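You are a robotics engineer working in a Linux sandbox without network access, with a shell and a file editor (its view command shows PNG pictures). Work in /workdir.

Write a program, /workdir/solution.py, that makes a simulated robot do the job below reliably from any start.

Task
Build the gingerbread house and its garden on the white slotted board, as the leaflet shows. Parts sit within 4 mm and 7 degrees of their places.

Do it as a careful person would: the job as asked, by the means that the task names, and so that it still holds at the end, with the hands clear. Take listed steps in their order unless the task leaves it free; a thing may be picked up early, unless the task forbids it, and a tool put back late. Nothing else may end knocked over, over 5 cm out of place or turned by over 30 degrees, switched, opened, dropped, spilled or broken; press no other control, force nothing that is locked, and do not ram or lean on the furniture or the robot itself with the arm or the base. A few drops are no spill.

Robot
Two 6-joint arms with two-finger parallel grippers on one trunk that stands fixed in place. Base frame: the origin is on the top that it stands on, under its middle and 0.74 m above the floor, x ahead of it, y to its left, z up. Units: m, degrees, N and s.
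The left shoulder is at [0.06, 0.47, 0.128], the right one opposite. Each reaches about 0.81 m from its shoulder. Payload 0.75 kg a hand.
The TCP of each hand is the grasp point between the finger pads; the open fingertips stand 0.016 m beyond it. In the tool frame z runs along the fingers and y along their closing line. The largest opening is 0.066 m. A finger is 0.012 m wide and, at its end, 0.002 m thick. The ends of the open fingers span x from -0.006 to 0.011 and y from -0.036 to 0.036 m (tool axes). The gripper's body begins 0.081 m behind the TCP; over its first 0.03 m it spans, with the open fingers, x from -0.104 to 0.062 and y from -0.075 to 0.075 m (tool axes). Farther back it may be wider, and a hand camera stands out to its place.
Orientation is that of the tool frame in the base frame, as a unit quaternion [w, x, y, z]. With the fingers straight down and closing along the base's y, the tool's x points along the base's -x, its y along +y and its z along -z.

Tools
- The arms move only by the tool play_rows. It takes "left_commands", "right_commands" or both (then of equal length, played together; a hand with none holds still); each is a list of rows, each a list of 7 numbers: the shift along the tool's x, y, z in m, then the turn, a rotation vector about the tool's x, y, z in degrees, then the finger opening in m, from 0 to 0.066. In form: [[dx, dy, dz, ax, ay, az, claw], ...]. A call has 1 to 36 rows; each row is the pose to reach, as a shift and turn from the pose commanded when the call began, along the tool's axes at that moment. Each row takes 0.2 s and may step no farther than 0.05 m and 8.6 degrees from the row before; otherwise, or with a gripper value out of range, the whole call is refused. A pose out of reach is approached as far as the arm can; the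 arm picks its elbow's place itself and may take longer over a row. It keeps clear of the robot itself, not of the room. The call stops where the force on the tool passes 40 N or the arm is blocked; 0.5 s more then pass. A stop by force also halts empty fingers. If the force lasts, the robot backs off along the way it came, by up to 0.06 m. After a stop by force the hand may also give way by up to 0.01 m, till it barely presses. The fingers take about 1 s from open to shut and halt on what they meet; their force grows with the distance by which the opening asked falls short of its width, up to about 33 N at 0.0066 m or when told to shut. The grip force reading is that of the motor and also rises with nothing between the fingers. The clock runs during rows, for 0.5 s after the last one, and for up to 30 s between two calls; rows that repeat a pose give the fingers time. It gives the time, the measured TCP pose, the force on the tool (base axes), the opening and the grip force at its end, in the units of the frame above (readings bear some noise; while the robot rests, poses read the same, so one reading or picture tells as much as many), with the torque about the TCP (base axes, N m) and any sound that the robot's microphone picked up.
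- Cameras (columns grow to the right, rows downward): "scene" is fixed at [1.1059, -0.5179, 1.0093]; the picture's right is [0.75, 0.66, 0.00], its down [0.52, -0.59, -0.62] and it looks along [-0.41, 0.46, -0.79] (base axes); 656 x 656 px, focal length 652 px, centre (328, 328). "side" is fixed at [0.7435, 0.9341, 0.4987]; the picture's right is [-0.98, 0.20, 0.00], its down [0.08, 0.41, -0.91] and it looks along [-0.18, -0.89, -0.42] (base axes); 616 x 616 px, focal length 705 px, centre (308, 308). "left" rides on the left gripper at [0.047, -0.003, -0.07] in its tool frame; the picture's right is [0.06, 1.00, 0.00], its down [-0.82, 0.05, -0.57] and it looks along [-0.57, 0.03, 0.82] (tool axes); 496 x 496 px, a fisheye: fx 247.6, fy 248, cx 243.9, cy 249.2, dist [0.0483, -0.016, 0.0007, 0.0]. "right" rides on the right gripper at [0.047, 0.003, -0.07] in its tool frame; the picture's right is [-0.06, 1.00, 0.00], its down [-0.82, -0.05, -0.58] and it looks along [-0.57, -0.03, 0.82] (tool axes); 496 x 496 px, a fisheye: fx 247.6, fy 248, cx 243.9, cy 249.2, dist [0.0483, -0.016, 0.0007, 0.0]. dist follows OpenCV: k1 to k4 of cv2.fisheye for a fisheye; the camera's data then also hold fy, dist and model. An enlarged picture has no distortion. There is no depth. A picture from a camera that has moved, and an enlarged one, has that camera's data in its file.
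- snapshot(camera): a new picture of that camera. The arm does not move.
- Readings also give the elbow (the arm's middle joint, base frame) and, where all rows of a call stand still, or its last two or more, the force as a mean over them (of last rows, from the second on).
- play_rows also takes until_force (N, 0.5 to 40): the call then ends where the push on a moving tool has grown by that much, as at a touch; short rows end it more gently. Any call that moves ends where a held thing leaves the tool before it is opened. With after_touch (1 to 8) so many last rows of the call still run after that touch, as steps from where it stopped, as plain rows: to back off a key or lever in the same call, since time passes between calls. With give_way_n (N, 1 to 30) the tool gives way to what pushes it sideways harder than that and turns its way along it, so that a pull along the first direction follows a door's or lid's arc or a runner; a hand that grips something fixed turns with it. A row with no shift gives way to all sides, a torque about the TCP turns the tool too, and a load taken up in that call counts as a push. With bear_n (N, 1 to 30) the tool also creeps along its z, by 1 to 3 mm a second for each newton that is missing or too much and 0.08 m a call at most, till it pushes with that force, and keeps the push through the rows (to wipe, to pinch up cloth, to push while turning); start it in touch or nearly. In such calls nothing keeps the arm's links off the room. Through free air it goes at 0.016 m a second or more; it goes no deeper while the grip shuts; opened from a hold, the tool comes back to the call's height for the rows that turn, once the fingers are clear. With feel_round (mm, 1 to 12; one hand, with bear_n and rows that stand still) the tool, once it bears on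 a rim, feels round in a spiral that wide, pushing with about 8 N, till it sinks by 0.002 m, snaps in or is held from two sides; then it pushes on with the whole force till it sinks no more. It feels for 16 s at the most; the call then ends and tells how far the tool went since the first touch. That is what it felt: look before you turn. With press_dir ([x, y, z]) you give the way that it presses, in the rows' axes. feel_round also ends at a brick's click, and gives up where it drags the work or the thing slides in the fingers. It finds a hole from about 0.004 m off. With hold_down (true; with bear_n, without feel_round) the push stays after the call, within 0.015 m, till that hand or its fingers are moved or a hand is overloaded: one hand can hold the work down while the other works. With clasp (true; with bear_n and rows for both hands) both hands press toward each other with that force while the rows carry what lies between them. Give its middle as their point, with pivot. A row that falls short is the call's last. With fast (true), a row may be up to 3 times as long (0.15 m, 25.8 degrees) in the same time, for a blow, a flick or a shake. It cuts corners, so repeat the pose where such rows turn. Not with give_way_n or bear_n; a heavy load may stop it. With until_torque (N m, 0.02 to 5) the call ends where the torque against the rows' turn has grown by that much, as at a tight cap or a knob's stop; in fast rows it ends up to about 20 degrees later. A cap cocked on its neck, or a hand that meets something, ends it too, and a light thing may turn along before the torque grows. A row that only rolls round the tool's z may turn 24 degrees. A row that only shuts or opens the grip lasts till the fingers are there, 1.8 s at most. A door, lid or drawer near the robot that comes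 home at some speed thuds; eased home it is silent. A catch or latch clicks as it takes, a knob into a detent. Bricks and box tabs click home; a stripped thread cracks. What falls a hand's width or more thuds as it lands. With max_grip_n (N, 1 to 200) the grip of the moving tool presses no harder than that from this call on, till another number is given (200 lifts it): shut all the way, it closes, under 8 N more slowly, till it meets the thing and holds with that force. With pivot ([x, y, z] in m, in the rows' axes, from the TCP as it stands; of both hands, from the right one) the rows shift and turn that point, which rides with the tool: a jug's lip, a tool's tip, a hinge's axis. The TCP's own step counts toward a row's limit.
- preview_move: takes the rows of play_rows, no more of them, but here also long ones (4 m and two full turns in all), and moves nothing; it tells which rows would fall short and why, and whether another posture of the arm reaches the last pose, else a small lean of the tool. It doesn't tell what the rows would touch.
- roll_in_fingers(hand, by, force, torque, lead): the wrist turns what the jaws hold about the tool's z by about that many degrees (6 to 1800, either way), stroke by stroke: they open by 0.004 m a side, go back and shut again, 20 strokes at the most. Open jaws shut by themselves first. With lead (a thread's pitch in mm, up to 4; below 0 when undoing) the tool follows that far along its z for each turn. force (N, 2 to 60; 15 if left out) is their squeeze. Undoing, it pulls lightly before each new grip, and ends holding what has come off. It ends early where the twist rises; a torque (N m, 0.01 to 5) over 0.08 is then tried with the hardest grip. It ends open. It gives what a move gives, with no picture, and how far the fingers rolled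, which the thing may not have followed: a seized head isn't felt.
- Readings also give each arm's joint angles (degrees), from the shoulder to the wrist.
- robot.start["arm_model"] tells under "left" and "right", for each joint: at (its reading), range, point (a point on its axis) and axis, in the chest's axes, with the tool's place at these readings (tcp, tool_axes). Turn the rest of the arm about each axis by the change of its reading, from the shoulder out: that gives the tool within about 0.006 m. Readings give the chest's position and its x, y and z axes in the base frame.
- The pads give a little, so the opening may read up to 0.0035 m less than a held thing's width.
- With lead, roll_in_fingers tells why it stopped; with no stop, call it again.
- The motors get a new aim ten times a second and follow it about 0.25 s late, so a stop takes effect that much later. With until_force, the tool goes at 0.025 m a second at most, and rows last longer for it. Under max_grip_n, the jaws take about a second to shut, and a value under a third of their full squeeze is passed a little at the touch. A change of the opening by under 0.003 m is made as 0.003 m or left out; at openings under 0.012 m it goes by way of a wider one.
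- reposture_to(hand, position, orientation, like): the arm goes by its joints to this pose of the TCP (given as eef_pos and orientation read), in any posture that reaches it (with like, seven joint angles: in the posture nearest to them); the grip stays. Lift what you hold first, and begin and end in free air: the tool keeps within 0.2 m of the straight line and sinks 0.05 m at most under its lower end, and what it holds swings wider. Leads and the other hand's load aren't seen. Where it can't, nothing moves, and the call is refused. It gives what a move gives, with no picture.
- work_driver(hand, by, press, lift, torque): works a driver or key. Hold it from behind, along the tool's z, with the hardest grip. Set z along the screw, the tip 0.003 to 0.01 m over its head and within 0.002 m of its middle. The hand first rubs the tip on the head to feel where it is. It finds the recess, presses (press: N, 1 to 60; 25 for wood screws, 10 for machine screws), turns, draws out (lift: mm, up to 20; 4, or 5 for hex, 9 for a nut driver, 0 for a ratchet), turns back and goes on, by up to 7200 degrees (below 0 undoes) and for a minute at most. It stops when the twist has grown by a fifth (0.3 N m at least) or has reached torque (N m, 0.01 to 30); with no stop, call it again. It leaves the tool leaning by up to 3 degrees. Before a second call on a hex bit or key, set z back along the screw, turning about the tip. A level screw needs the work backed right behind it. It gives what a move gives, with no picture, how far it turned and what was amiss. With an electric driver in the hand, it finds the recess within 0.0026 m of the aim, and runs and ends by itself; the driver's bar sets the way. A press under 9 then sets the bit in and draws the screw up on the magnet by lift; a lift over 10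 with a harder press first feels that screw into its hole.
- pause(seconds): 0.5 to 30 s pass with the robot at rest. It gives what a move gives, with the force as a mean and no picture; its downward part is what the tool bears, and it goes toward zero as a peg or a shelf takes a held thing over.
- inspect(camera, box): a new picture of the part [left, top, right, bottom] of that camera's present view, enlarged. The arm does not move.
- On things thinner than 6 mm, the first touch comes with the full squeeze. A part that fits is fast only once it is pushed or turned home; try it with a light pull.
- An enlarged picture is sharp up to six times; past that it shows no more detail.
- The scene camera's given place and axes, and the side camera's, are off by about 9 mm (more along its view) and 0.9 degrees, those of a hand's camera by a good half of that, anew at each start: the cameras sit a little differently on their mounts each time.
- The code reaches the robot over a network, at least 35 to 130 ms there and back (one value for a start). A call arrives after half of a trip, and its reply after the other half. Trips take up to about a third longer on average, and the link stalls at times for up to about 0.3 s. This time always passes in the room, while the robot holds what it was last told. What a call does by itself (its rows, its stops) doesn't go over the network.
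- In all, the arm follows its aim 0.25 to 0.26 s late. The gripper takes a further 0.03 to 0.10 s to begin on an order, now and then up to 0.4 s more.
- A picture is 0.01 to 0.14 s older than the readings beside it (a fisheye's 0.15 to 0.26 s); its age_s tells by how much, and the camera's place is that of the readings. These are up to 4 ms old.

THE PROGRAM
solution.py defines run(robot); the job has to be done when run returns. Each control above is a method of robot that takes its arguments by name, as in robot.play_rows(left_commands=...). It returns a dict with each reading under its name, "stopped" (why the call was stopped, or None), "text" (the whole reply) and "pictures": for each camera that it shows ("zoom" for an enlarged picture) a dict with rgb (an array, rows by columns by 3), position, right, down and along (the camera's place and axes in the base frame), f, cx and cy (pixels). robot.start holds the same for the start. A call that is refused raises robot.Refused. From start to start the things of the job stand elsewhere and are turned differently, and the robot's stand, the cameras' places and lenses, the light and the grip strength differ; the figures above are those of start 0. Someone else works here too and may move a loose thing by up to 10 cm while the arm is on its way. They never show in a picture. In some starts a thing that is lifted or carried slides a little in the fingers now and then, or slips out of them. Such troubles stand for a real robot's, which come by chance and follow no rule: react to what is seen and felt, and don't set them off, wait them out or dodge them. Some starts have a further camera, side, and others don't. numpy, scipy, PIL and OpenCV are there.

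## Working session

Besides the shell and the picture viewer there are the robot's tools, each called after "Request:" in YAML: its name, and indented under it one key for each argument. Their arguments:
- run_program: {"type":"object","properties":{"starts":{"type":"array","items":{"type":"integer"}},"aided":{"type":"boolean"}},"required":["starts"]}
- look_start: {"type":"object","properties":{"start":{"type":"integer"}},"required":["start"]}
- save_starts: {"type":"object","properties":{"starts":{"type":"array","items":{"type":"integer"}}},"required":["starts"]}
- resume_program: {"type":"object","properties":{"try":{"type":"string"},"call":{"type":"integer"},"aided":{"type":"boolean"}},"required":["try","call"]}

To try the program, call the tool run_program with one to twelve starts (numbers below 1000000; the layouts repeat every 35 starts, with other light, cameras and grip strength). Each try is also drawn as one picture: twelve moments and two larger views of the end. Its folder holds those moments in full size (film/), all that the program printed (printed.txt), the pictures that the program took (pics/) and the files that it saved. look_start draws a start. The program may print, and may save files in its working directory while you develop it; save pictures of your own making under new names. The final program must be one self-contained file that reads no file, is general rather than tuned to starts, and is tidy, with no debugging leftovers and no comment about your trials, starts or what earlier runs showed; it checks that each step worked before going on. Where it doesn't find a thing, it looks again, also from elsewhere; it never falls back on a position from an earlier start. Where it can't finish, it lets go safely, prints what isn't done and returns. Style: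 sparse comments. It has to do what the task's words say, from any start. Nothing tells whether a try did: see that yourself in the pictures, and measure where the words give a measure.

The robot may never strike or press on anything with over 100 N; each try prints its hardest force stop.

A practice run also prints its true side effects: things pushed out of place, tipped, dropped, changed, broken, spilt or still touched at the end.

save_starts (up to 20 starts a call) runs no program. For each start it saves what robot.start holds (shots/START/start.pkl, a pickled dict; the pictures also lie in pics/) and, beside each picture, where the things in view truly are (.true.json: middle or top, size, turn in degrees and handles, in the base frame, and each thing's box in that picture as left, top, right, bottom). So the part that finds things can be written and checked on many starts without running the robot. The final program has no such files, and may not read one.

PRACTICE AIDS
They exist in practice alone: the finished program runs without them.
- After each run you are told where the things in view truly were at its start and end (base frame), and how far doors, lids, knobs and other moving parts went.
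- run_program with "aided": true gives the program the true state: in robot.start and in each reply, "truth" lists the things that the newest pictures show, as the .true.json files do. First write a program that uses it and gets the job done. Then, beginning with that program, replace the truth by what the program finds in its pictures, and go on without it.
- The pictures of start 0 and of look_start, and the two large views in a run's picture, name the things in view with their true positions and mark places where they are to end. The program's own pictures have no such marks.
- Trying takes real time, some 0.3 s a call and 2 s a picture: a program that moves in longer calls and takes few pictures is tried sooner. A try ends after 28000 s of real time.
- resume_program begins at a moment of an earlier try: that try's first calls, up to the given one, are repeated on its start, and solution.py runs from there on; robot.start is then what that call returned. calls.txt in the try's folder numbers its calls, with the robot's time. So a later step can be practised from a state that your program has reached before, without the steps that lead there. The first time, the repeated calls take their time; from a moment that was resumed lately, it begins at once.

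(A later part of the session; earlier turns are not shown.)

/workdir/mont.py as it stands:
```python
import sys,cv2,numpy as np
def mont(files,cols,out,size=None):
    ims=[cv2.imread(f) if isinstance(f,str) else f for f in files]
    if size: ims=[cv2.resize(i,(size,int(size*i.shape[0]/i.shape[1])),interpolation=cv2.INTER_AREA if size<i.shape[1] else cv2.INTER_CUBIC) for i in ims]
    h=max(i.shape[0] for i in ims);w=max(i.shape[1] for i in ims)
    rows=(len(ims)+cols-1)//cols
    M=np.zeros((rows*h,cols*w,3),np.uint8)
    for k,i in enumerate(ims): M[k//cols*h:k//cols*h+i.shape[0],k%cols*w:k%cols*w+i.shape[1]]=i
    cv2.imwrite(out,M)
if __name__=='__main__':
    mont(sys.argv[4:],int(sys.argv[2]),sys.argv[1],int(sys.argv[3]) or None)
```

View /workdir/v/a.png

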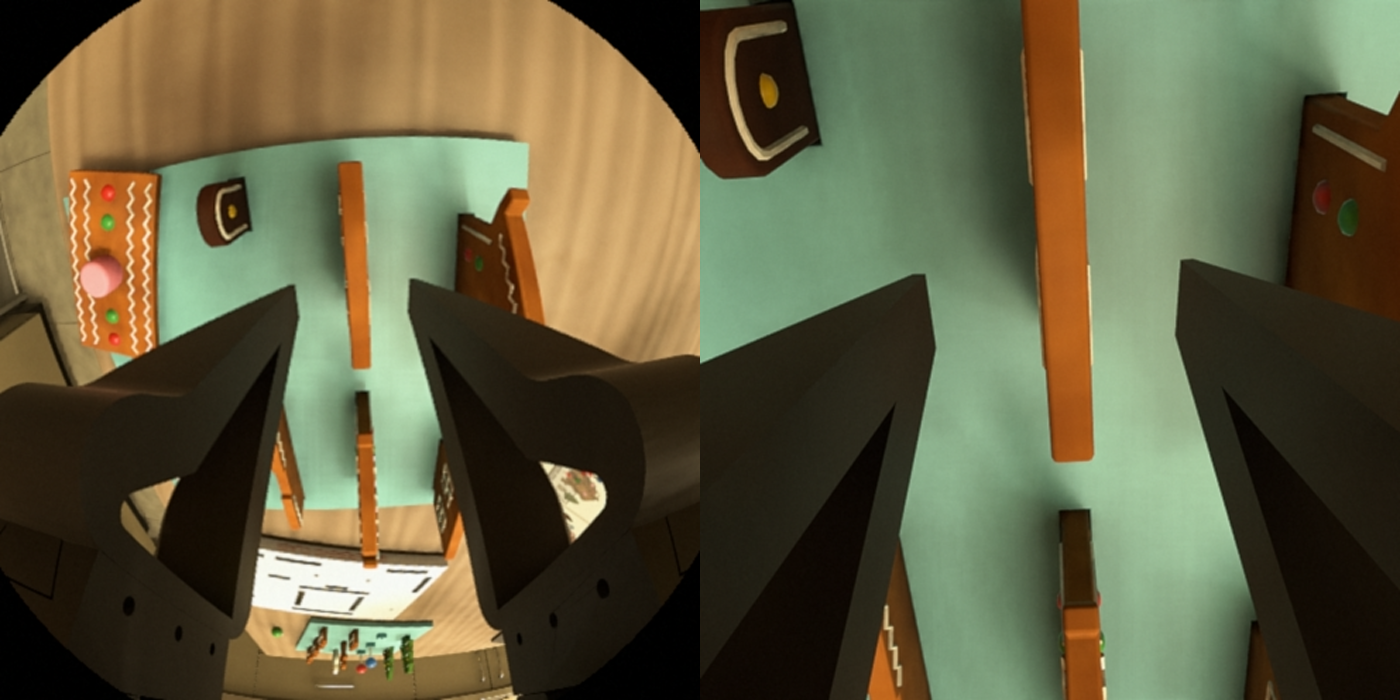

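```bash
cd /workdir; cat > lib0.py <<'E'
import numpy as np, cv2, time, pickle, os
from scipy.spatial.transform import Rotation as Rot
np.set_printoptions(precision=2,suppress=True,linewidth=200)
rad=np.radians
def Rx(a): c,s=np.cos(a),np.sin(a); return np.array([[1,0,0],[0,c,-s],[0,s,c]])
def Ry(a): c,s=np.cos(a),np.sin(a); return np.array([[c,0,s],[0,1,0],[-s,0,c]])
def Rz(a): c,s=np.cos(a),np.sin(a); return np.array([[c,-s,0],[s,c,0],[0,0,1]])
def TF(R=None,p=(0,0,0)):
    T=np.eye(4); T[:3,3]=p
    if R is not None: T[:3,:3]=R
    return T
def inv(T): return TF(T[:3,:3].T,-T[:3,:3].T@T[:3,3])
D=np.diag([-1.,1,-1])
SH={'left':np.array([.06,.47,.128]),'right':np.array([.06,-.47,.128])}
L1=np.hypot(.06,.3); A1=np.arctan2(.06,.3); L2=.3; L3=.1997
def fk(h,q):
    R0=Rz(q[0]); e=SH[h]+R0@Ry(q[1]+A1)[:,2]*L1; R1=R0@Ry(q[1]+q[2]); w=e+R1[:,2]*L2
    R=R1@Rz(q[3])@Ry(q[4])@Rz(q[5]); return TF(R,w+R[:,2]*L3)
def wrap(a): return (a+np.pi)%(2*np.pi)-np.pi
def ik(h,T,ref=None):
    w=T[:3,3]-L3*T[:3,2]-SH[h]; psi=np.arctan2(w[1],w[0]); r=np.hypot(w[0],w[1]); d=np.linalg.norm(w)
    c=(d*d-L1*L1-L2*L2)/(2*L1*L2)
    if c>1: return None
    b=np.arccos(c); a=np.arctan2(r,w[2])-np.arctan2(L2*np.sin(b),L1+L2*np.cos(b))
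    M=(Rz(psi)@Ry(a+b)).T@T[:3,:3]
    q=np.array([psi,a-A1,b+A1,np.arctan2(M[1,2],M[0,2]),np.arccos(np.clip(M[2,2],-1,1)),np.arctan2(M[2,1],-M[2,0])])
    if ref is not None:
        q2=q.copy(); q2[3]=wrap(q[3]+np.pi); q2[4]=-q[4]; q2[5]=wrap(q[5]+np.pi)
        if np.abs(q2-ref).sum()<np.abs(q-ref).sum(): q=q2
    return q
def rpose(r,h):
    q=r[h+'_orientation']; return TF(Rot.from_quat([q[1],q[2],q[3],q[0]]).as_matrix(),r[h+'_eef_pos'])
def rjoints(r,h):
    j=rad(r[h+'_joint angles']); s=-1 if h=='left' else 1
    return np.array([s*j[0],j[1],j[3],s*j[4],j[5],s*j[6]])
class Arm:
    def __init__(s,robot,h):
        s.robot=robot; s.h=h; s.r=robot.start; s.cmd=rpose(s.r,h); s.q=ik(h,s.cmd,rjoints(s.r,h)); s.g=s.r[h+'_grip_width']
    def play(s,Ts,gs=None,**k):
        if gs is None: gs=[s.g]*len(Ts)
        for i in range(0,len(Ts),36):
            I=inv(s.cmd); rows=[]
            for T,g in zip(Ts[i:i+36],gs[i:i+36]):
                X=I@T; rows.append([float(v) for v in (*X[:3,3],*Rot.from_matrix(X[:3,:3]).as_rotvec(degrees=True),g)])
            s.r=s.robot.play_rows(**{s.h+'_commands':rows},**k); s.cmd=T; s.g=g
            q=ik(s.h,T,s.q)
            if q is not None: s.q=q
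            if s.r['stopped']: print('STOP',s.r['stopped']); break
        return s.r
    def line(s,T,step=.03,ang=7,g=None,**k):
        A=s.cmd; rv=Rot.from_matrix(A[:3,:3].T@T[:3,:3]).as_rotvec(); d=T[:3,3]-A[:3,3]
        n=int(max(np.linalg.norm(d)/step,np.degrees(np.linalg.norm(rv))/ang))+1
        Ts=[TF(A[:3,:3]@Rot.from_rotvec(rv*(i+1)/n).as_matrix(),A[:3,3]+d*(i+1)/n) for i in range(n)]
        return s.play(Ts,[s.g if g is None else g]*n,**k)
    def jmove(s,T,g=None,**k):
        q=ik(s.h,T,s.q) if np.ndim(T)==2 else T; q0=s.q.copy()
        n=1
        while True:
            Ts=[fk(s.h,q0+(q-q0)*(i+1)/n) for i in range(n)]; ok=True
            for A,B in zip([s.cmd]+Ts,Ts):
                X=inv(A)@B
                if np.linalg.norm(X[:3,3])>.04 or Rot.from_matrix(X[:3,:3]).magnitude()>rad(8): ok=False;break
            if ok: break
            n+=1
        r=s.play(Ts,[s.g if g is None else g]*n,**k); s.q=q; return r
    def grip(s,g,**k): return s.play([s.cmd],[g],**k)
    def up(s,dz,**k): T=s.cmd.copy(); T[2,3]+=dz; return s.line(T,**k)
    def pose(s): return rpose(s.r,s.h)
    def show(s,tag=''):
        M=s.pose(); print(tag,s.h,'t',s.r['t'],'p',M[:3,3]*1e3,'err',(M[:3,3]-s.cmd[:3,3])*1e3,'dq',np.degrees(rjoints(s.r,s.h)-s.q),'F',s.r[s.h+'_wrist_force'],'g',s.r[s.h+'_grip_width'],s.r[s.h+'_grasp_force'])
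def proj(c,P):
    d=np.atleast_2d(P)-c['position']; x,y,z=d@c['right'],d@c['down'],d@c['along']
    return np.c_[c['cx']+c['f']*x/z,c['cy']+c['f']*y/z]
def zoom(robot,cam,P,size):
    c=robot.start['pictures'][cam]; u=proj(c,P)[0]; r=max(size*c['f']/np.linalg.norm(P-c['position']),c['rgb'].shape[0]/6)/2
    return robot.inspect(camera=cam,box=[int(u[0]-r),int(u[1]-r),int(u[0]+r),int(u[1]+r)])
E
cat > e1.py <<'E'
def run(robot):
    print(os.uname(),os.cpu_count(),os.getcwd(),time.time())
    tr=robot.start['truth']; R=Arm(robot,'right'); Lh=Arm(robot,'left')
    def get(n,k=0): return [t for t in tr if n in t['name']][k]
    cam=robot.start['pictures']['scene']['position']
    def show(A,t,dz,drop,yaw=None,g=0.03):
        yaw=rad(t['yaw'] if yaw is None else yaw); p=np.array(t['centre']); p[2]=t['foot_top_z'][1]-dz
        A.jmove(TF(Rz(yaw)@D,[p[0],p[1],.17]),g=g); A.line(TF(Rz(yaw)@D,p),step=.02); A.grip(0); A.show(t['name'])
        A.line(TF(Rz(yaw)@D,[p[0],p[1],.2]),step=.02); A.show('lifted')
        robot.snapshot(camera=A.h)
        P=np.array([.55,-.3,.3]) if A.h=='right' else np.array([.5,.25,.3])
        v=cam-P; v/=np.linalg.norm(v); az=np.arctan2(v[1],v[0]); el=np.arcsin(v[2])
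        # face on: tool y along the view
        Rt=Rz(az+np.pi/2)@Rx(-el)@D
        A.jmove(TF(Rt,P)); c=P+Rt[:,2]*(t['size'][2]/2-dz); zoom(robot,'scene',c,.16)
        if 'roof' not in t['name']: Rt=Rz(az)@Ry(-el)@D; A.jmove(TF(Rt,P)); c=P+Rt[:,2]*(t['size'][2]/2-dz); zoom(robot,'scene',c,.16)
        A.jmove(TF(D,[drop[0],drop[1],.2])); A.line(TF(D,[drop[0],drop[1],t['size'][2]+.01])); A.grip(.05); A.up(.1)
    show(R,get('wall'),.012,(.3,-.5))
    show(R,get('gable',1),.016,(.3,-.35))
    show(R,get('door'),.012,(.4,-.53))
    show(R,get('ridge'),.006,(.5,-.52))
    show(R,get('chimney'),.003,(.6,-.52),yaw=24,g=.05)
    show(R,get('roof',1),.002,(.47,-.33),g=.05)
    show(Lh,get('notched'),.016,(.3,.3))
    show(Lh,get('pointed'),.016,(.3,.4))
    show(Lh,get(' man'),.012,(.3,.5))
    show(Lh,get('snow'),.012,(.4,.56))
    show(Lh,get('fence'),.008,(.5,.56))
    # push the board
    Rt=Rz(rad(-30))@Ry(rad(-30))@D
    Lh.jmove(TF(Rt,[.55,.185,.15]),g=0); Lh.line(TF(Rt,[.55,.185,.025]))
    for i in range(6):
        Lh.line(TF(Rt,[.55,.185-.01*(i+1),.025]),step=.005); Lh.show('push')
    Lh.up(.1); robot.snapshot(camera='scene'); print(time.time())
E
cat lib0.py e1.py > solution.py; python3 -c "
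from lib0 import *
for s in (0,5):
  d=pickle.load(open(f'shots/{s}/start.pkl','rb'))
  for h in ('left','right'):
    T=rpose(d,h); q=rjoints(d,h); print(np.degrees(ik(h,T,q)-q),(fk(h,q)-T)[:3,3]*1e3)
"
```

```text
[-0.05 -0.09  0.09  0.06 -0.1  -0.03] [ 0.16  0.01 -0.09]
[-0.06 -0.14  0.13 -0.03 -0.06  0.09] [ 0.67  0.15 -0.24]
[-0.05 -0.06  0.08  0.13  0.01  0.02] [ 0.19 -0.33 -0.02]
[-0.01 -0.03  0.01 -0.05  0.03  0.04] [-0.12  0.3  -0.22]
```

Request:
run_program:
  starts: [0]
  aided: true

```text
start 0: the program crashed; ended at 63 s after 39 calls; force stops 0; side effects: none; picture: runs/005_start0/film.png
truly, at the start (base frame, m): slotted house board middle [0.554, 0.058, 0.01], turned -12.0 degrees; gingerbread wall middle [0.519, -0.359, 0.041], turned 94.0 degrees; gingerbread wall middle [0.446, -0.189, 0.041], turned 94.0 degrees; gingerbread gable middle [0.508, -0.217, 0.056], turned 94.0 degrees; gingerbread gable middle [0.457, -0.331, 0.056], turned 94.0 degrees; chocolate door biscuit middle [0.579, -0.379, 0.034], turned 94.0 degrees; gingerbread roof middle [0.665, -0.349, 0.026], turned 78.0 degrees; gingerbread roof middle [0.638, -0.188, 0.026], turned 94.0 degrees; gingerbread ridge middle [0.565, -0.202, 0.026], turned 94.0 degrees; gingerbread chimney middle [0.579, -0.289, 0.031], turned -156.0 degrees; notched tree biscuit middle [0.402, 0.327, 0.047], turned 78.0 degrees; pointed tree biscuit middle [0.424, 0.435, 0.047], turned 78.0 degrees; gingerbread man middle [0.519, 0.36, 0.038], turned 78.0 degrees; snowman biscuit middle [0.535, 0.438, 0.037], turned 78.0 degrees; gingerbread fence middle [0.555, 0.268, 0.027], turned 78.0 degrees; gingerbread fence middle [0.572, 0.349, 0.027], turned 78.0 degrees
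truly, at the end (base frame, m): slotted house board middle [0.554, 0.058, 0.01], turned -12.0 degrees; gingerbread wall middle [0.395, -0.461, 0.004], turned -82.0 degrees; gingerbread wall middle [0.446, -0.189, 0.041], turned 94.0 degrees; gingerbread gable middle [0.508, -0.217, 0.056], turned 94.0 degrees; gingerbread gable middle [0.344, -0.314, 0.004], turned -8.0 degrees; chocolate door biscuit middle [0.442, -0.532, 0.014], turned 142.0 degrees; gingerbread roof middle [0.665, -0.349, 0.026], turned 78.0 degrees; gingerbread roof middle [0.638, -0.188, 0.026], turned 94.0 degrees; gingerbread ridge middle [0.565, -0.202, 0.026], turned 94.0 degrees; gingerbread chimney middle [0.579, -0.289, 0.031], turned -156.0 degrees; notched tree biscuit middle [0.402, 0.327, 0.047], turned 78.0 degrees; pointed tree biscuit middle [0.424, 0.435, 0.047], turned 78.0 degrees; gingerbread man middle [0.519, 0.36, 0.038], turned 78.0 degrees; snowman biscuit middle [0.535, 0.438, 0.037], turned 78.0 degrees; gingerbread fence middle [0.555, 0.268, 0.027], turned 78.0 degrees; gingerbread fence middle [0.572, 0.349, 0.027], turned 78.0 degrees
posix.uname_result(sysname='Linux', nodename='vm', release='7.3.0-fc-v793', version='#1 SMP PREEMPT_DYNAMIC Tue Jan  1 00:00:00 UTC 1980', machine='x86_64') 2 /workdir/runs/005_start0 1798217380.7312276
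gingerbread wall right t 6.2 p [ 519.9 -359.5   66.4] err [ 0.9 -0.5  1.4] dq [ 0.21  0.13 -0.46 -0.8   0.34  0.41] F [-2.9, -0.3, 4.7] g 0.0066 33.1
lifted right t 8.2 p [ 519.7 -360.5  186.7] err [  0.7  -1.5 -13.3] dq [ 0.21  1.41  0.47 -0.9  -0.18  0.41] F [-1.5, 0.2, -3.6] g 0.0065 32.9
gingerbread gable right t 27.0 p [ 458.1 -332.4   94.1] err [ 1.1 -1.4  2.1] dq [ 0.1  -0.08 -0.31 -0.9   0.19  0.4 ] F [1.1, 1.1, 5.7] g 0.007 33.2
lifted right t 28.8 p [ 457.2 -332.8  186.7] err [  0.2  -1.8 -13.3] dq [ 0.2   1.26  0.75 -0.9  -0.41  0.4 ] F [0.7, -0.5, -4.9] g 0.0066 32.4
chocolate door biscuit right t 47.6 p [ 579.4 -378.4   52.4] err [0.4 0.6 1.4] dq [ 0.36  0.3  -0.65 -0.9   0.54  0.36] F [-1.3, 0.3, 3.6] g 0.0068 33.1
lifted right t 49.8 p [ 577.4 -379.4  196.6] err [-1.6 -0.4 -3.4] dq [ 0.36 -0.2   1.02 -0.9  -0.32  0.26] F [-15.0, -1.4, -5.6] g 0.0066 32.3
Traceback (most recent call last):
  File "solution.py", line 97, in run
    show(R,get('ridge'),.006,(.5,-.52))
    ~~~~^^^^^^^^^^^^^^^^^^^^^^^^^^^^^^^
  File "solution.py", line 84, in show
    A.jmove(TF(Rz(yaw)@D,[p[0],p[1],.17]),g=g); A.line(TF(Rz(yaw)@D,p),step=.02); A.grip(0); A.show(t['name'])
    ~~~~~~~^^^^^^^^^^^^^^^^^^^^^^^^^^^^^^^^^^^
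  File "solution.py", line 59, in jmove
    Ts=[fk(s.h,q0+(q-q0)*(i+1)/n) for i in range(n)]; ok=True
                   ~^~~
TypeError: unsupported operand type(s) for -: 'NoneType' and 'float'
```

```bash
cd /workdir; d=$(ls -d runs/* | tail -1); cat $d/printed.txt; ls $d/pics/*.png | xargs -n1 basename | tr '\n' ' '
```

```text
posix.uname_result(sysname='Linux', nodename='vm', release='7.3.0-fc-v793', version='#1 SMP PREEMPT_DYNAMIC Tue Jan  1 00:00:00 UTC 1980', machine='x86_64') 2 /workdir/runs/005_start0 1798217380.7312276
gingerbread wall right t 6.2 p [ 519.9 -359.5   66.4] err [ 0.9 -0.5  1.4] dq [ 0.21  0.13 -0.46 -0.8   0.34  0.41] F [-2.9, -0.3, 4.7] g 0.0066 33.1
lifted right t 8.2 p [ 519.7 -360.5  186.7] err [  0.7  -1.5 -13.3] dq [ 0.21  1.41  0.47 -0.9  -0.18  0.41] F [-1.5, 0.2, -3.6] g 0.0065 32.9
gingerbread gable right t 27.0 p [ 458.1 -332.4   94.1] err [ 1.1 -1.4  2.1] dq [ 0.1  -0.08 -0.31 -0.9   0.19  0.4 ] F [1.1, 1.1, 5.7] g 0.007 33.2
lifted right t 28.8 p [ 457.2 -332.8  186.7] err [  0.2  -1.8 -13.3] dq [ 0.2   1.26  0.75 -0.9  -0.41  0.4 ] F [0.7, -0.5, -4.9] g 0.0066 32.4
chocolate door biscuit right t 47.6 p [ 579.4 -378.4   52.4] err [0.4 0.6 1.4] dq [ 0.36  0.3  -0.65 -0.9   0.54  0.36] F [-1.3, 0.3, 3.6] g 0.0068 33.1
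lifted right t 49.8 p [ 577.4 -379.4  196.6] err [-1.6 -0.4 -3.4] dq [ 0.36 -0.2   1.02 -0.9  -0.32  0.26] F [-15.0, -1.4, -5.6] g 0.0066 32.3
Traceback (most recent call last):
  File "solution.py", line 97, in run
    show(R,get('ridge'),.006,(.5,-.52))
    ~~~~^^^^^^^^^^^^^^^^^^^^^^^^^^^^^^^
  File "solution.py", line 84, in show
    A.jmove(TF(Rz(yaw)@D,[p[0],p[1],.17]),g=g); A.line(TF(Rz(yaw)@D,p),step=.02); A.grip(0); A.show(t['name'])
    ~~~~~~~^^^^^^^^^^^^^^^^^^^^^^^^^^^^^^^^^^^
  File "solution.py", line 59, in jmove
    Ts=[fk(s.h,q0+(q-q0)*(i+1)/n) for i in range(n)]; ok=True
                   ~^~~
TypeError: unsupported operand type(s) for -: 'NoneType' and 'float'
000_left.png 000_right.png 000_scene.png 000_side.png 006_right.png 008_zoom.png 011_zoom.png 022_right.png 025_zoom.png 027_zoom.png 039_right.png 041_zoom.png 044_zoom.png 
```

```bash
cd /workdir; P=runs/005_start0/pics; python3 mont.py v/a.png 3 560 $P/{006_right,008_zoom,011_zoom,022_right,025_zoom,027_zoom,039_right,041_zoom,044_zoom}.png
```

```text
(no output)
```

View /workdir/v/a.png

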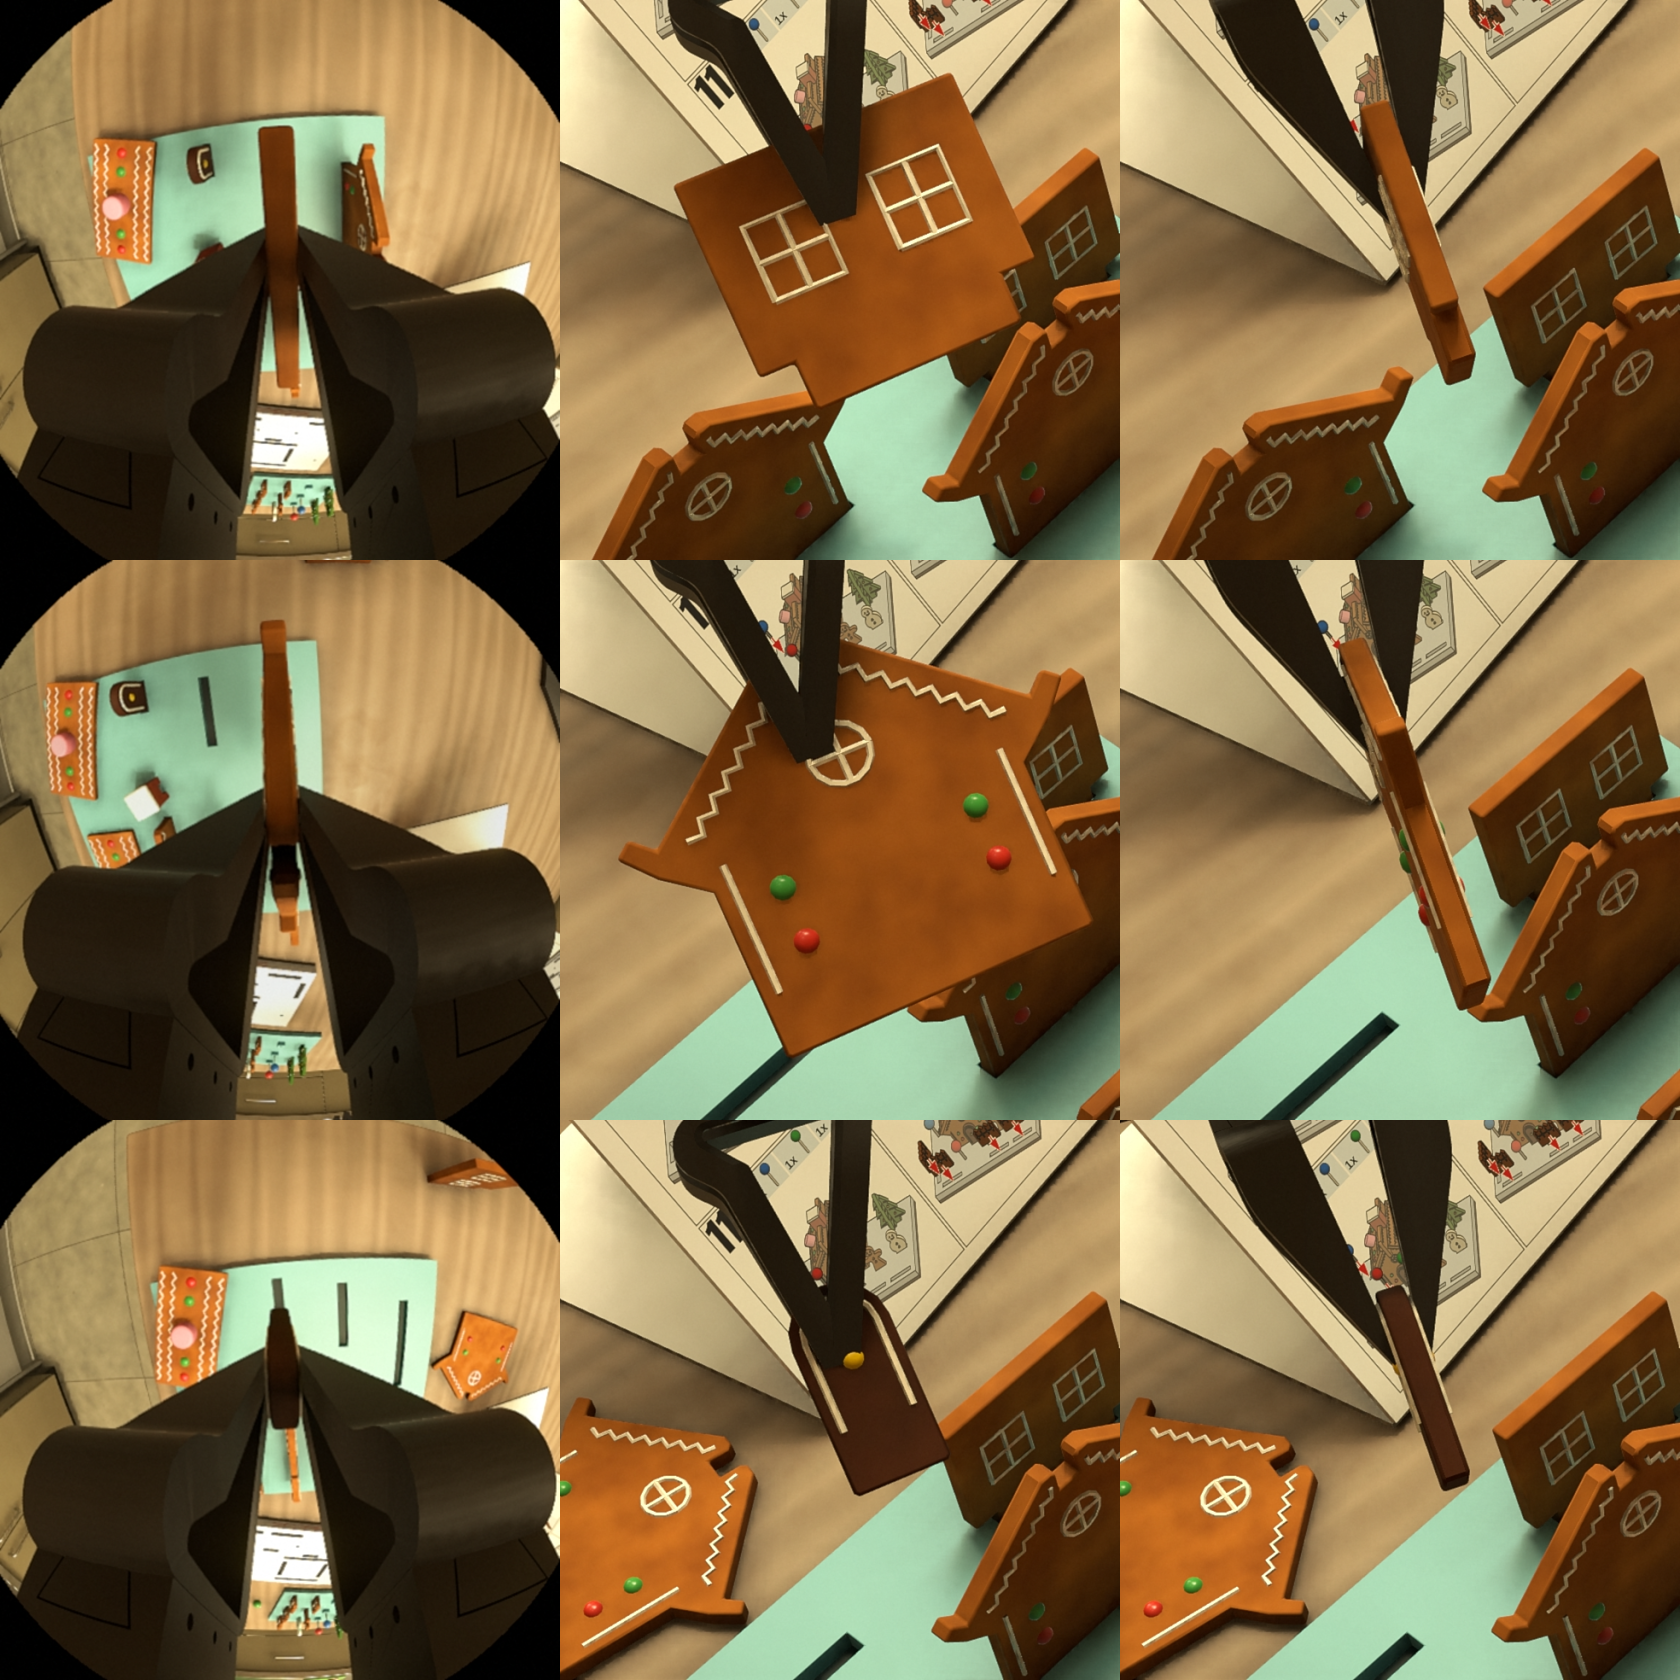

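```bash
cd /workdir; cp -r runs/005_start0/pics geo1; python3 - <<'E'
s=open('e1.py').read()
s=s.replace("""    show(R,get('wall'),.012,(.3,-.5))
    show(R,get('gable',1),.016,(.3,-.35))
    show(R,get('door'),.012,(.4,-.53))
""","")
s=s.replace("[p[0],p[1],.17]","[p[0],p[1],.13]").replace("[p[0],p[1],.2]","[p[0],p[1],.135]").replace("A.show('lifted')","A.show('lifted'); A.line(TF(Rz(yaw)@D,[p[0]-.08,p[1]-np.sign(p[1])*-.02,.19]))")
s=s.replace("[.55,-.3,.3]","[.45,-.35,.22]").replace("[.5,.25,.3]","[.45,.3,.22]").replace("[drop[0],drop[1],.2]","[drop[0],drop[1],.15]").replace("(.6,-.52)","(.55,-.55)")
s=s.replace("    show(R,get('roof',1),.002,(.47,-.33),g=.05)\n","")
s=s.replace("[.55,.185,.15]","[.55,.185,.1]")
open('e1.py','w').write(s)
E
cat lib0.py e1.py > solution.py
```

```text
(no output)
```

Request:
run_program:
  starts: [0,35]
  aided: true

```text
start 0: the program crashed; ended at 0 s after 0 calls; force stops 0; side effects: none; picture: runs/006_start0/film.png
truly, at the start (base frame, m): slotted house board middle [0.554, 0.058, 0.01], turned -12.0 degrees; gingerbread wall middle [0.519, -0.359, 0.041], turned 94.0 degrees; gingerbread wall middle [0.446, -0.189, 0.041], turned 94.0 degrees; gingerbread gable middle [0.508, -0.217, 0.056], turned 94.0 degrees; gingerbread gable middle [0.457, -0.331, 0.056], turned 94.0 degrees; chocolate door biscuit middle [0.579, -0.379, 0.034], turned 94.0 degrees; gingerbread roof middle [0.665, -0.349, 0.026], turned 78.0 degrees; gingerbread roof middle [0.638, -0.188, 0.026], turned 94.0 degrees; gingerbread ridge middle [0.565, -0.202, 0.026], turned 94.0 degrees; gingerbread chimney middle [0.579, -0.289, 0.031], turned -156.0 degrees; notched tree biscuit middle [0.402, 0.327, 0.047], turned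 78.0 degrees; pointed tree biscuit middle [0.424, 0.435, 0.047], turned 78.0 degrees; gingerbread man middle [0.519, 0.36, 0.038], turned 78.0 degrees; snowman biscuit middle [0.535, 0.438, 0.037], turned 78.0 degrees; gingerbread fence middle [0.555, 0.268, 0.027], turned 78.0 degrees; gingerbread fence middle [0.572, 0.349, 0.027], turned 78.0 degrees
truly, at the end (base frame, m): slotted house board middle [0.554, 0.058, 0.01], turned -12.0 degrees; gingerbread wall middle [0.519, -0.359, 0.041], turned 94.0 degrees; gingerbread wall middle [0.446, -0.189, 0.041], turned 94.0 degrees; gingerbread gable middle [0.508, -0.217, 0.056], turned 94.0 degrees; gingerbread gable middle [0.457, -0.331, 0.056], turned 94.0 degrees; chocolate door biscuit middle [0.579, -0.379, 0.034], turned 94.0 degrees; gingerbread roof middle [0.665, -0.349, 0.026], turned 78.0 degrees; gingerbread roof middle [0.638, -0.188, 0.026], turned 94.0 degrees; gingerbread ridge middle [0.565, -0.202, 0.026], turned 94.0 degrees; gingerbread chimney middle [0.579, -0.289, 0.031], turned -156.0 degrees; notched tree biscuit middle [0.402, 0.327, 0.047], turned 78.0 degrees; pointed tree biscuit middle [0.424, 0.435, 0.047], turned 78.0 degrees; gingerbread man middle [0.519, 0.36, 0.038], turned 78.0 degrees; snowman biscuit middle [0.535, 0.438, 0.037], turned 78.0 degrees; gingerbread fence middle [0.555, 0.268, 0.027], turned 78.0 degrees; gingerbread fence middle [0.572, 0.349, 0.027], turned 78.0 degrees
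posix.uname_result(sysname='Linux', nodename='vm', release='7.3.0-fc-v793', version='#1 SMP PREEMPT_DYNAMIC Tue Jan  1 00:00:00 UTC 1980', machine='x86_64') 2 /workdir/runs/006_start0 1798217539.5852919
Traceback (most recent call last):
  File "solution.py", line 94, in run
    show(R,get('ridge'),.006,(.5,-.52))
    ~~~~^^^^^^^^^^^^^^^^^^^^^^^^^^^^^^^
  File "solution.py", line 84, in show
    A.jmove(TF(Rz(yaw)@D,[p[0],p[1],.13]),g=g); A.line(TF(Rz(yaw)@D,p),step=.02); A.grip(0); A.show(t['name'])
    ~~~~~~~^^^^^^^^^^^^^^^^^^^^^^^^^^^^^^^^^^^
  File "solution.py", line 59, in jmove
    Ts=[fk(s.h,q0+(q-q0)*(i+1)/n) for i in range(n)]; ok=True
                   ~^~~
TypeError: unsupported operand type(s) for -: 'NoneType' and 'float'

start 35: the program crashed; ended at 0 s after 0 calls; force stops 0; side effects: none; picture: runs/006_start35/film.png
truly, at the start (base frame, m): slotted house board middle [0.554, 0.058, 0.01], turned -12.0 degrees; gingerbread wall middle [0.519, -0.359, 0.041], turned 94.0 degrees; gingerbread wall middle [0.446, -0.189, 0.041], turned 94.0 degrees; gingerbread gable middle [0.508, -0.217, 0.056], turned 94.0 degrees; gingerbread gable middle [0.457, -0.331, 0.056], turned 94.0 degrees; chocolate door biscuit middle [0.579, -0.379, 0.034], turned 94.0 degrees; gingerbread roof middle [0.665, -0.349, 0.026], turned 78.0 degrees; gingerbread roof middle [0.638, -0.188, 0.026], turned 94.0 degrees; gingerbread ridge middle [0.565, -0.202, 0.026], turned 94.0 degrees; gingerbread chimney middle [0.579, -0.289, 0.031], turned -156.0 degrees; notched tree biscuit middle [0.402, 0.327, 0.047], turned 78.0 degrees; pointed tree biscuit middle [0.424, 0.435, 0.047], turned 78.0 degrees; gingerbread man middle [0.519, 0.36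, 0.038], turned 78.0 degrees; snowman biscuit middle [0.535, 0.438, 0.037], turned 78.0 degrees; gingerbread fence middle [0.555, 0.268, 0.027], turned 78.0 degrees; gingerbread fence middle [0.572, 0.349, 0.027], turned 78.0 degrees
truly, at the end (base frame, m): slotted house board middle [0.554, 0.058, 0.01], turned -12.0 degrees; gingerbread wall middle [0.519, -0.359, 0.041], turned 94.0 degrees; gingerbread wall middle [0.446, -0.189, 0.041], turned 94.0 degrees; gingerbread gable middle [0.508, -0.217, 0.056], turned 94.0 degrees; gingerbread gable middle [0.457, -0.331, 0.056], turned 94.0 degrees; chocolate door biscuit middle [0.579, -0.379, 0.034], turned 94.0 degrees; gingerbread roof middle [0.665, -0.349, 0.026], turned 78.0 degrees; gingerbread roof middle [0.638, -0.188, 0.026], turned 94.0 degrees; gingerbread ridge middle [0.565, -0.202, 0.026], turned 94.0 degrees; gingerbread chimney middle [0.579, -0.289, 0.031], turned -156.0 degrees; notched tree biscuit middle [0.402, 0.327, 0.047], turned 78.0 degrees; pointed tree biscuit middle [0.424, 0.435, 0.047], turned 78.0 degrees; gingerbread man middle [0.519, 0.36, 0.038], turned 78.0 degrees; snowman biscuit middle [0.535, 0.438, 0.037], turned 78.0 degrees; gingerbread fence middle [0.555, 0.268, 0.027], turned 78.0 degrees; gingerbread fence middle [0.572, 0.349, 0.027], turned 78.0 degrees
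posix.uname_result(sysname='Linux', nodename='vm', release='7.3.0-fc-v793', version='#1 SMP PREEMPT_DYNAMIC Tue Jan  1 00:00:00 UTC 1980', machine='x86_64') 2 /workdir/runs/006_start35 1798217541.544626
Traceback (most recent call last):
  File "solution.py", line 94, in run
    show(R,get('ridge'),.006,(.5,-.52))
    ~~~~^^^^^^^^^^^^^^^^^^^^^^^^^^^^^^^
  File "solution.py", line 84, in show
    A.jmove(TF(Rz(yaw)@D,[p[0],p[1],.13]),g=g); A.line(TF(Rz(yaw)@D,p),step=.02); A.grip(0); A.show(t['name'])
    ~~~~~~~^^^^^^^^^^^^^^^^^^^^^^^^^^^^^^^^^^^
  File "solution.py", line 59, in jmove
    Ts=[fk(s.h,q0+(q-q0)*(i+1)/n) for i in range(n)]; ok=True
                   ~^~~
TypeError: unsupported operand type(s) for -: 'NoneType' and 'float'
```

```bash
cd /workdir; for d in $(ls -d runs/* | tail -2); do head -1 $d/printed.txt | cut -c 130-; tail -8 $d/printed.txt; done; ls $d/pics/*.png | xargs -n1 basename | tr '\n' ' '
```

```text
TC 1980', machine='x86_64') 2 /workdir/runs/006_start0 1798217539.5852919
    ~~~~^^^^^^^^^^^^^^^^^^^^^^^^^^^^^^^
  File "solution.py", line 84, in show
    A.jmove(TF(Rz(yaw)@D,[p[0],p[1],.13]),g=g); A.line(TF(Rz(yaw)@D,p),step=.02); A.grip(0); A.show(t['name'])
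    ~~~~~~~^^^^^^^^^^^^^^^^^^^^^^^^^^^^^^^^^^^
  File "solution.py", line 59, in jmove
    Ts=[fk(s.h,q0+(q-q0)*(i+1)/n) for i in range(n)]; ok=True
                   ~^~~
TypeError: unsupported operand type(s) for -: 'NoneType' and 'float'
TC 1980', machine='x86_64') 2 /workdir/runs/006_start35 1798217541.544626
    ~~~~^^^^^^^^^^^^^^^^^^^^^^^^^^^^^^^
  File "solution.py", line 84, in show
    A.jmove(TF(Rz(yaw)@D,[p[0],p[1],.13]),g=g); A.line(TF(Rz(yaw)@D,p),step=.02); A.grip(0); A.show(t['name'])
    ~~~~~~~^^^^^^^^^^^^^^^^^^^^^^^^^^^^^^^^^^^
  File "solution.py", line 59, in jmove
    Ts=[fk(s.h,q0+(q-q0)*(i+1)/n) for i in range(n)]; ok=True
                   ~^~~
TypeError: unsupported operand type(s) for -: 'NoneType' and 'float'
000_left.png 000_right.png 000_scene.png 000_side.png 
```

```bash
cd /workdir; cat > mock.py <<'E'
import sys,json,pickle,runpy,numpy as np
from lib0 import *
class Mock:
    class Refused(Exception): pass
    def __init__(s,n):
        s.start=pickle.load(open(f'shots/{n}/start.pkl','rb')); s.start['truth']=json.load(open(f'shots/{n}/pics/000_scene.true.json'))['things']
        s.T={h:rpose(s.start,h) for h in SH}; s.q={h:rjoints(s.start,h) for h in SH}; s.r=dict(s.start); s.n=0
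    def play_rows(s,**k):
        s.n+=1
        for h in SH:
            T0=s.T[h]
            for r in k.get(h+'_commands',[]):
                T=T0@TF(Rot.from_rotvec(r[3:6],degrees=True).as_matrix(),r[:3]); X=inv(s.T[h])@T
                assert np.linalg.norm(X[:3,3])<=.05 and np.degrees(Rot.from_matrix(X[:3,:3]).magnitude())<=8.6,'step'
                q=ik(h,T,s.q[h]); s.T[h]=T
                if q is None: print('UNREACH',h,T[:3,3])
                else: s.q[h]=q
                s.r[h+'_grip_width']=r[6]
            q=Rot.from_matrix(s.T[h][:3,:3]).as_quat(); s.r[h+'_orientation']=[q[3],*q[:3]]; s.r[h+'_eef_pos']=list(s.T[h][:3,3])
            q=np.degrees(s.q[h]); g=-1 if h=='left' else 1; s.r[h+'_joint angles']=[g*q[0],q[1],0,q[2],g*q[3],q[4],g*q[5]]
        return dict(s.r)
    def snapshot(s,camera): return {'pictures':{camera:s.start['pictures'][camera]}}
    def inspect(s,camera,box): return {'pictures':{'zoom':s.start['pictures'][camera]}}
    def pause(s,seconds): return dict(s.r)
m=Mock(int(sys.argv[1])); runpy.run_path('solution.py')['run'](m); print('calls',m.n)
E
python3 - <<'E'
s=open('e1.py').read()
s=s.replace("g=0.03):","g=0.03,tilt=0):").replace("Rz(yaw)@D,","Rz(yaw)@Ry(rad(-tilt))@D,").replace("show(R,get('ridge'),.006,(.5,-.52))","show(R,get('ridge'),.006,(.5,-.52),tilt=25)").replace("yaw=24,g=.05","yaw=24,g=.05,tilt=10")
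open('e1.py','w').write(s)
E
cat lib0.py e1.py > solution.py; python3 mock.py 0 | grep -v err
```

```text
posix.uname_result(sysname='Linux', nodename='vm', release='7.3.0-fc-v793', version='#1 SMP PREEMPT_DYNAMIC Tue Jan  1 00:00:00 UTC 1980', machine='x86_64') 2 /workdir 1798217566.8192153
1798217567.1254008
calls 86
```

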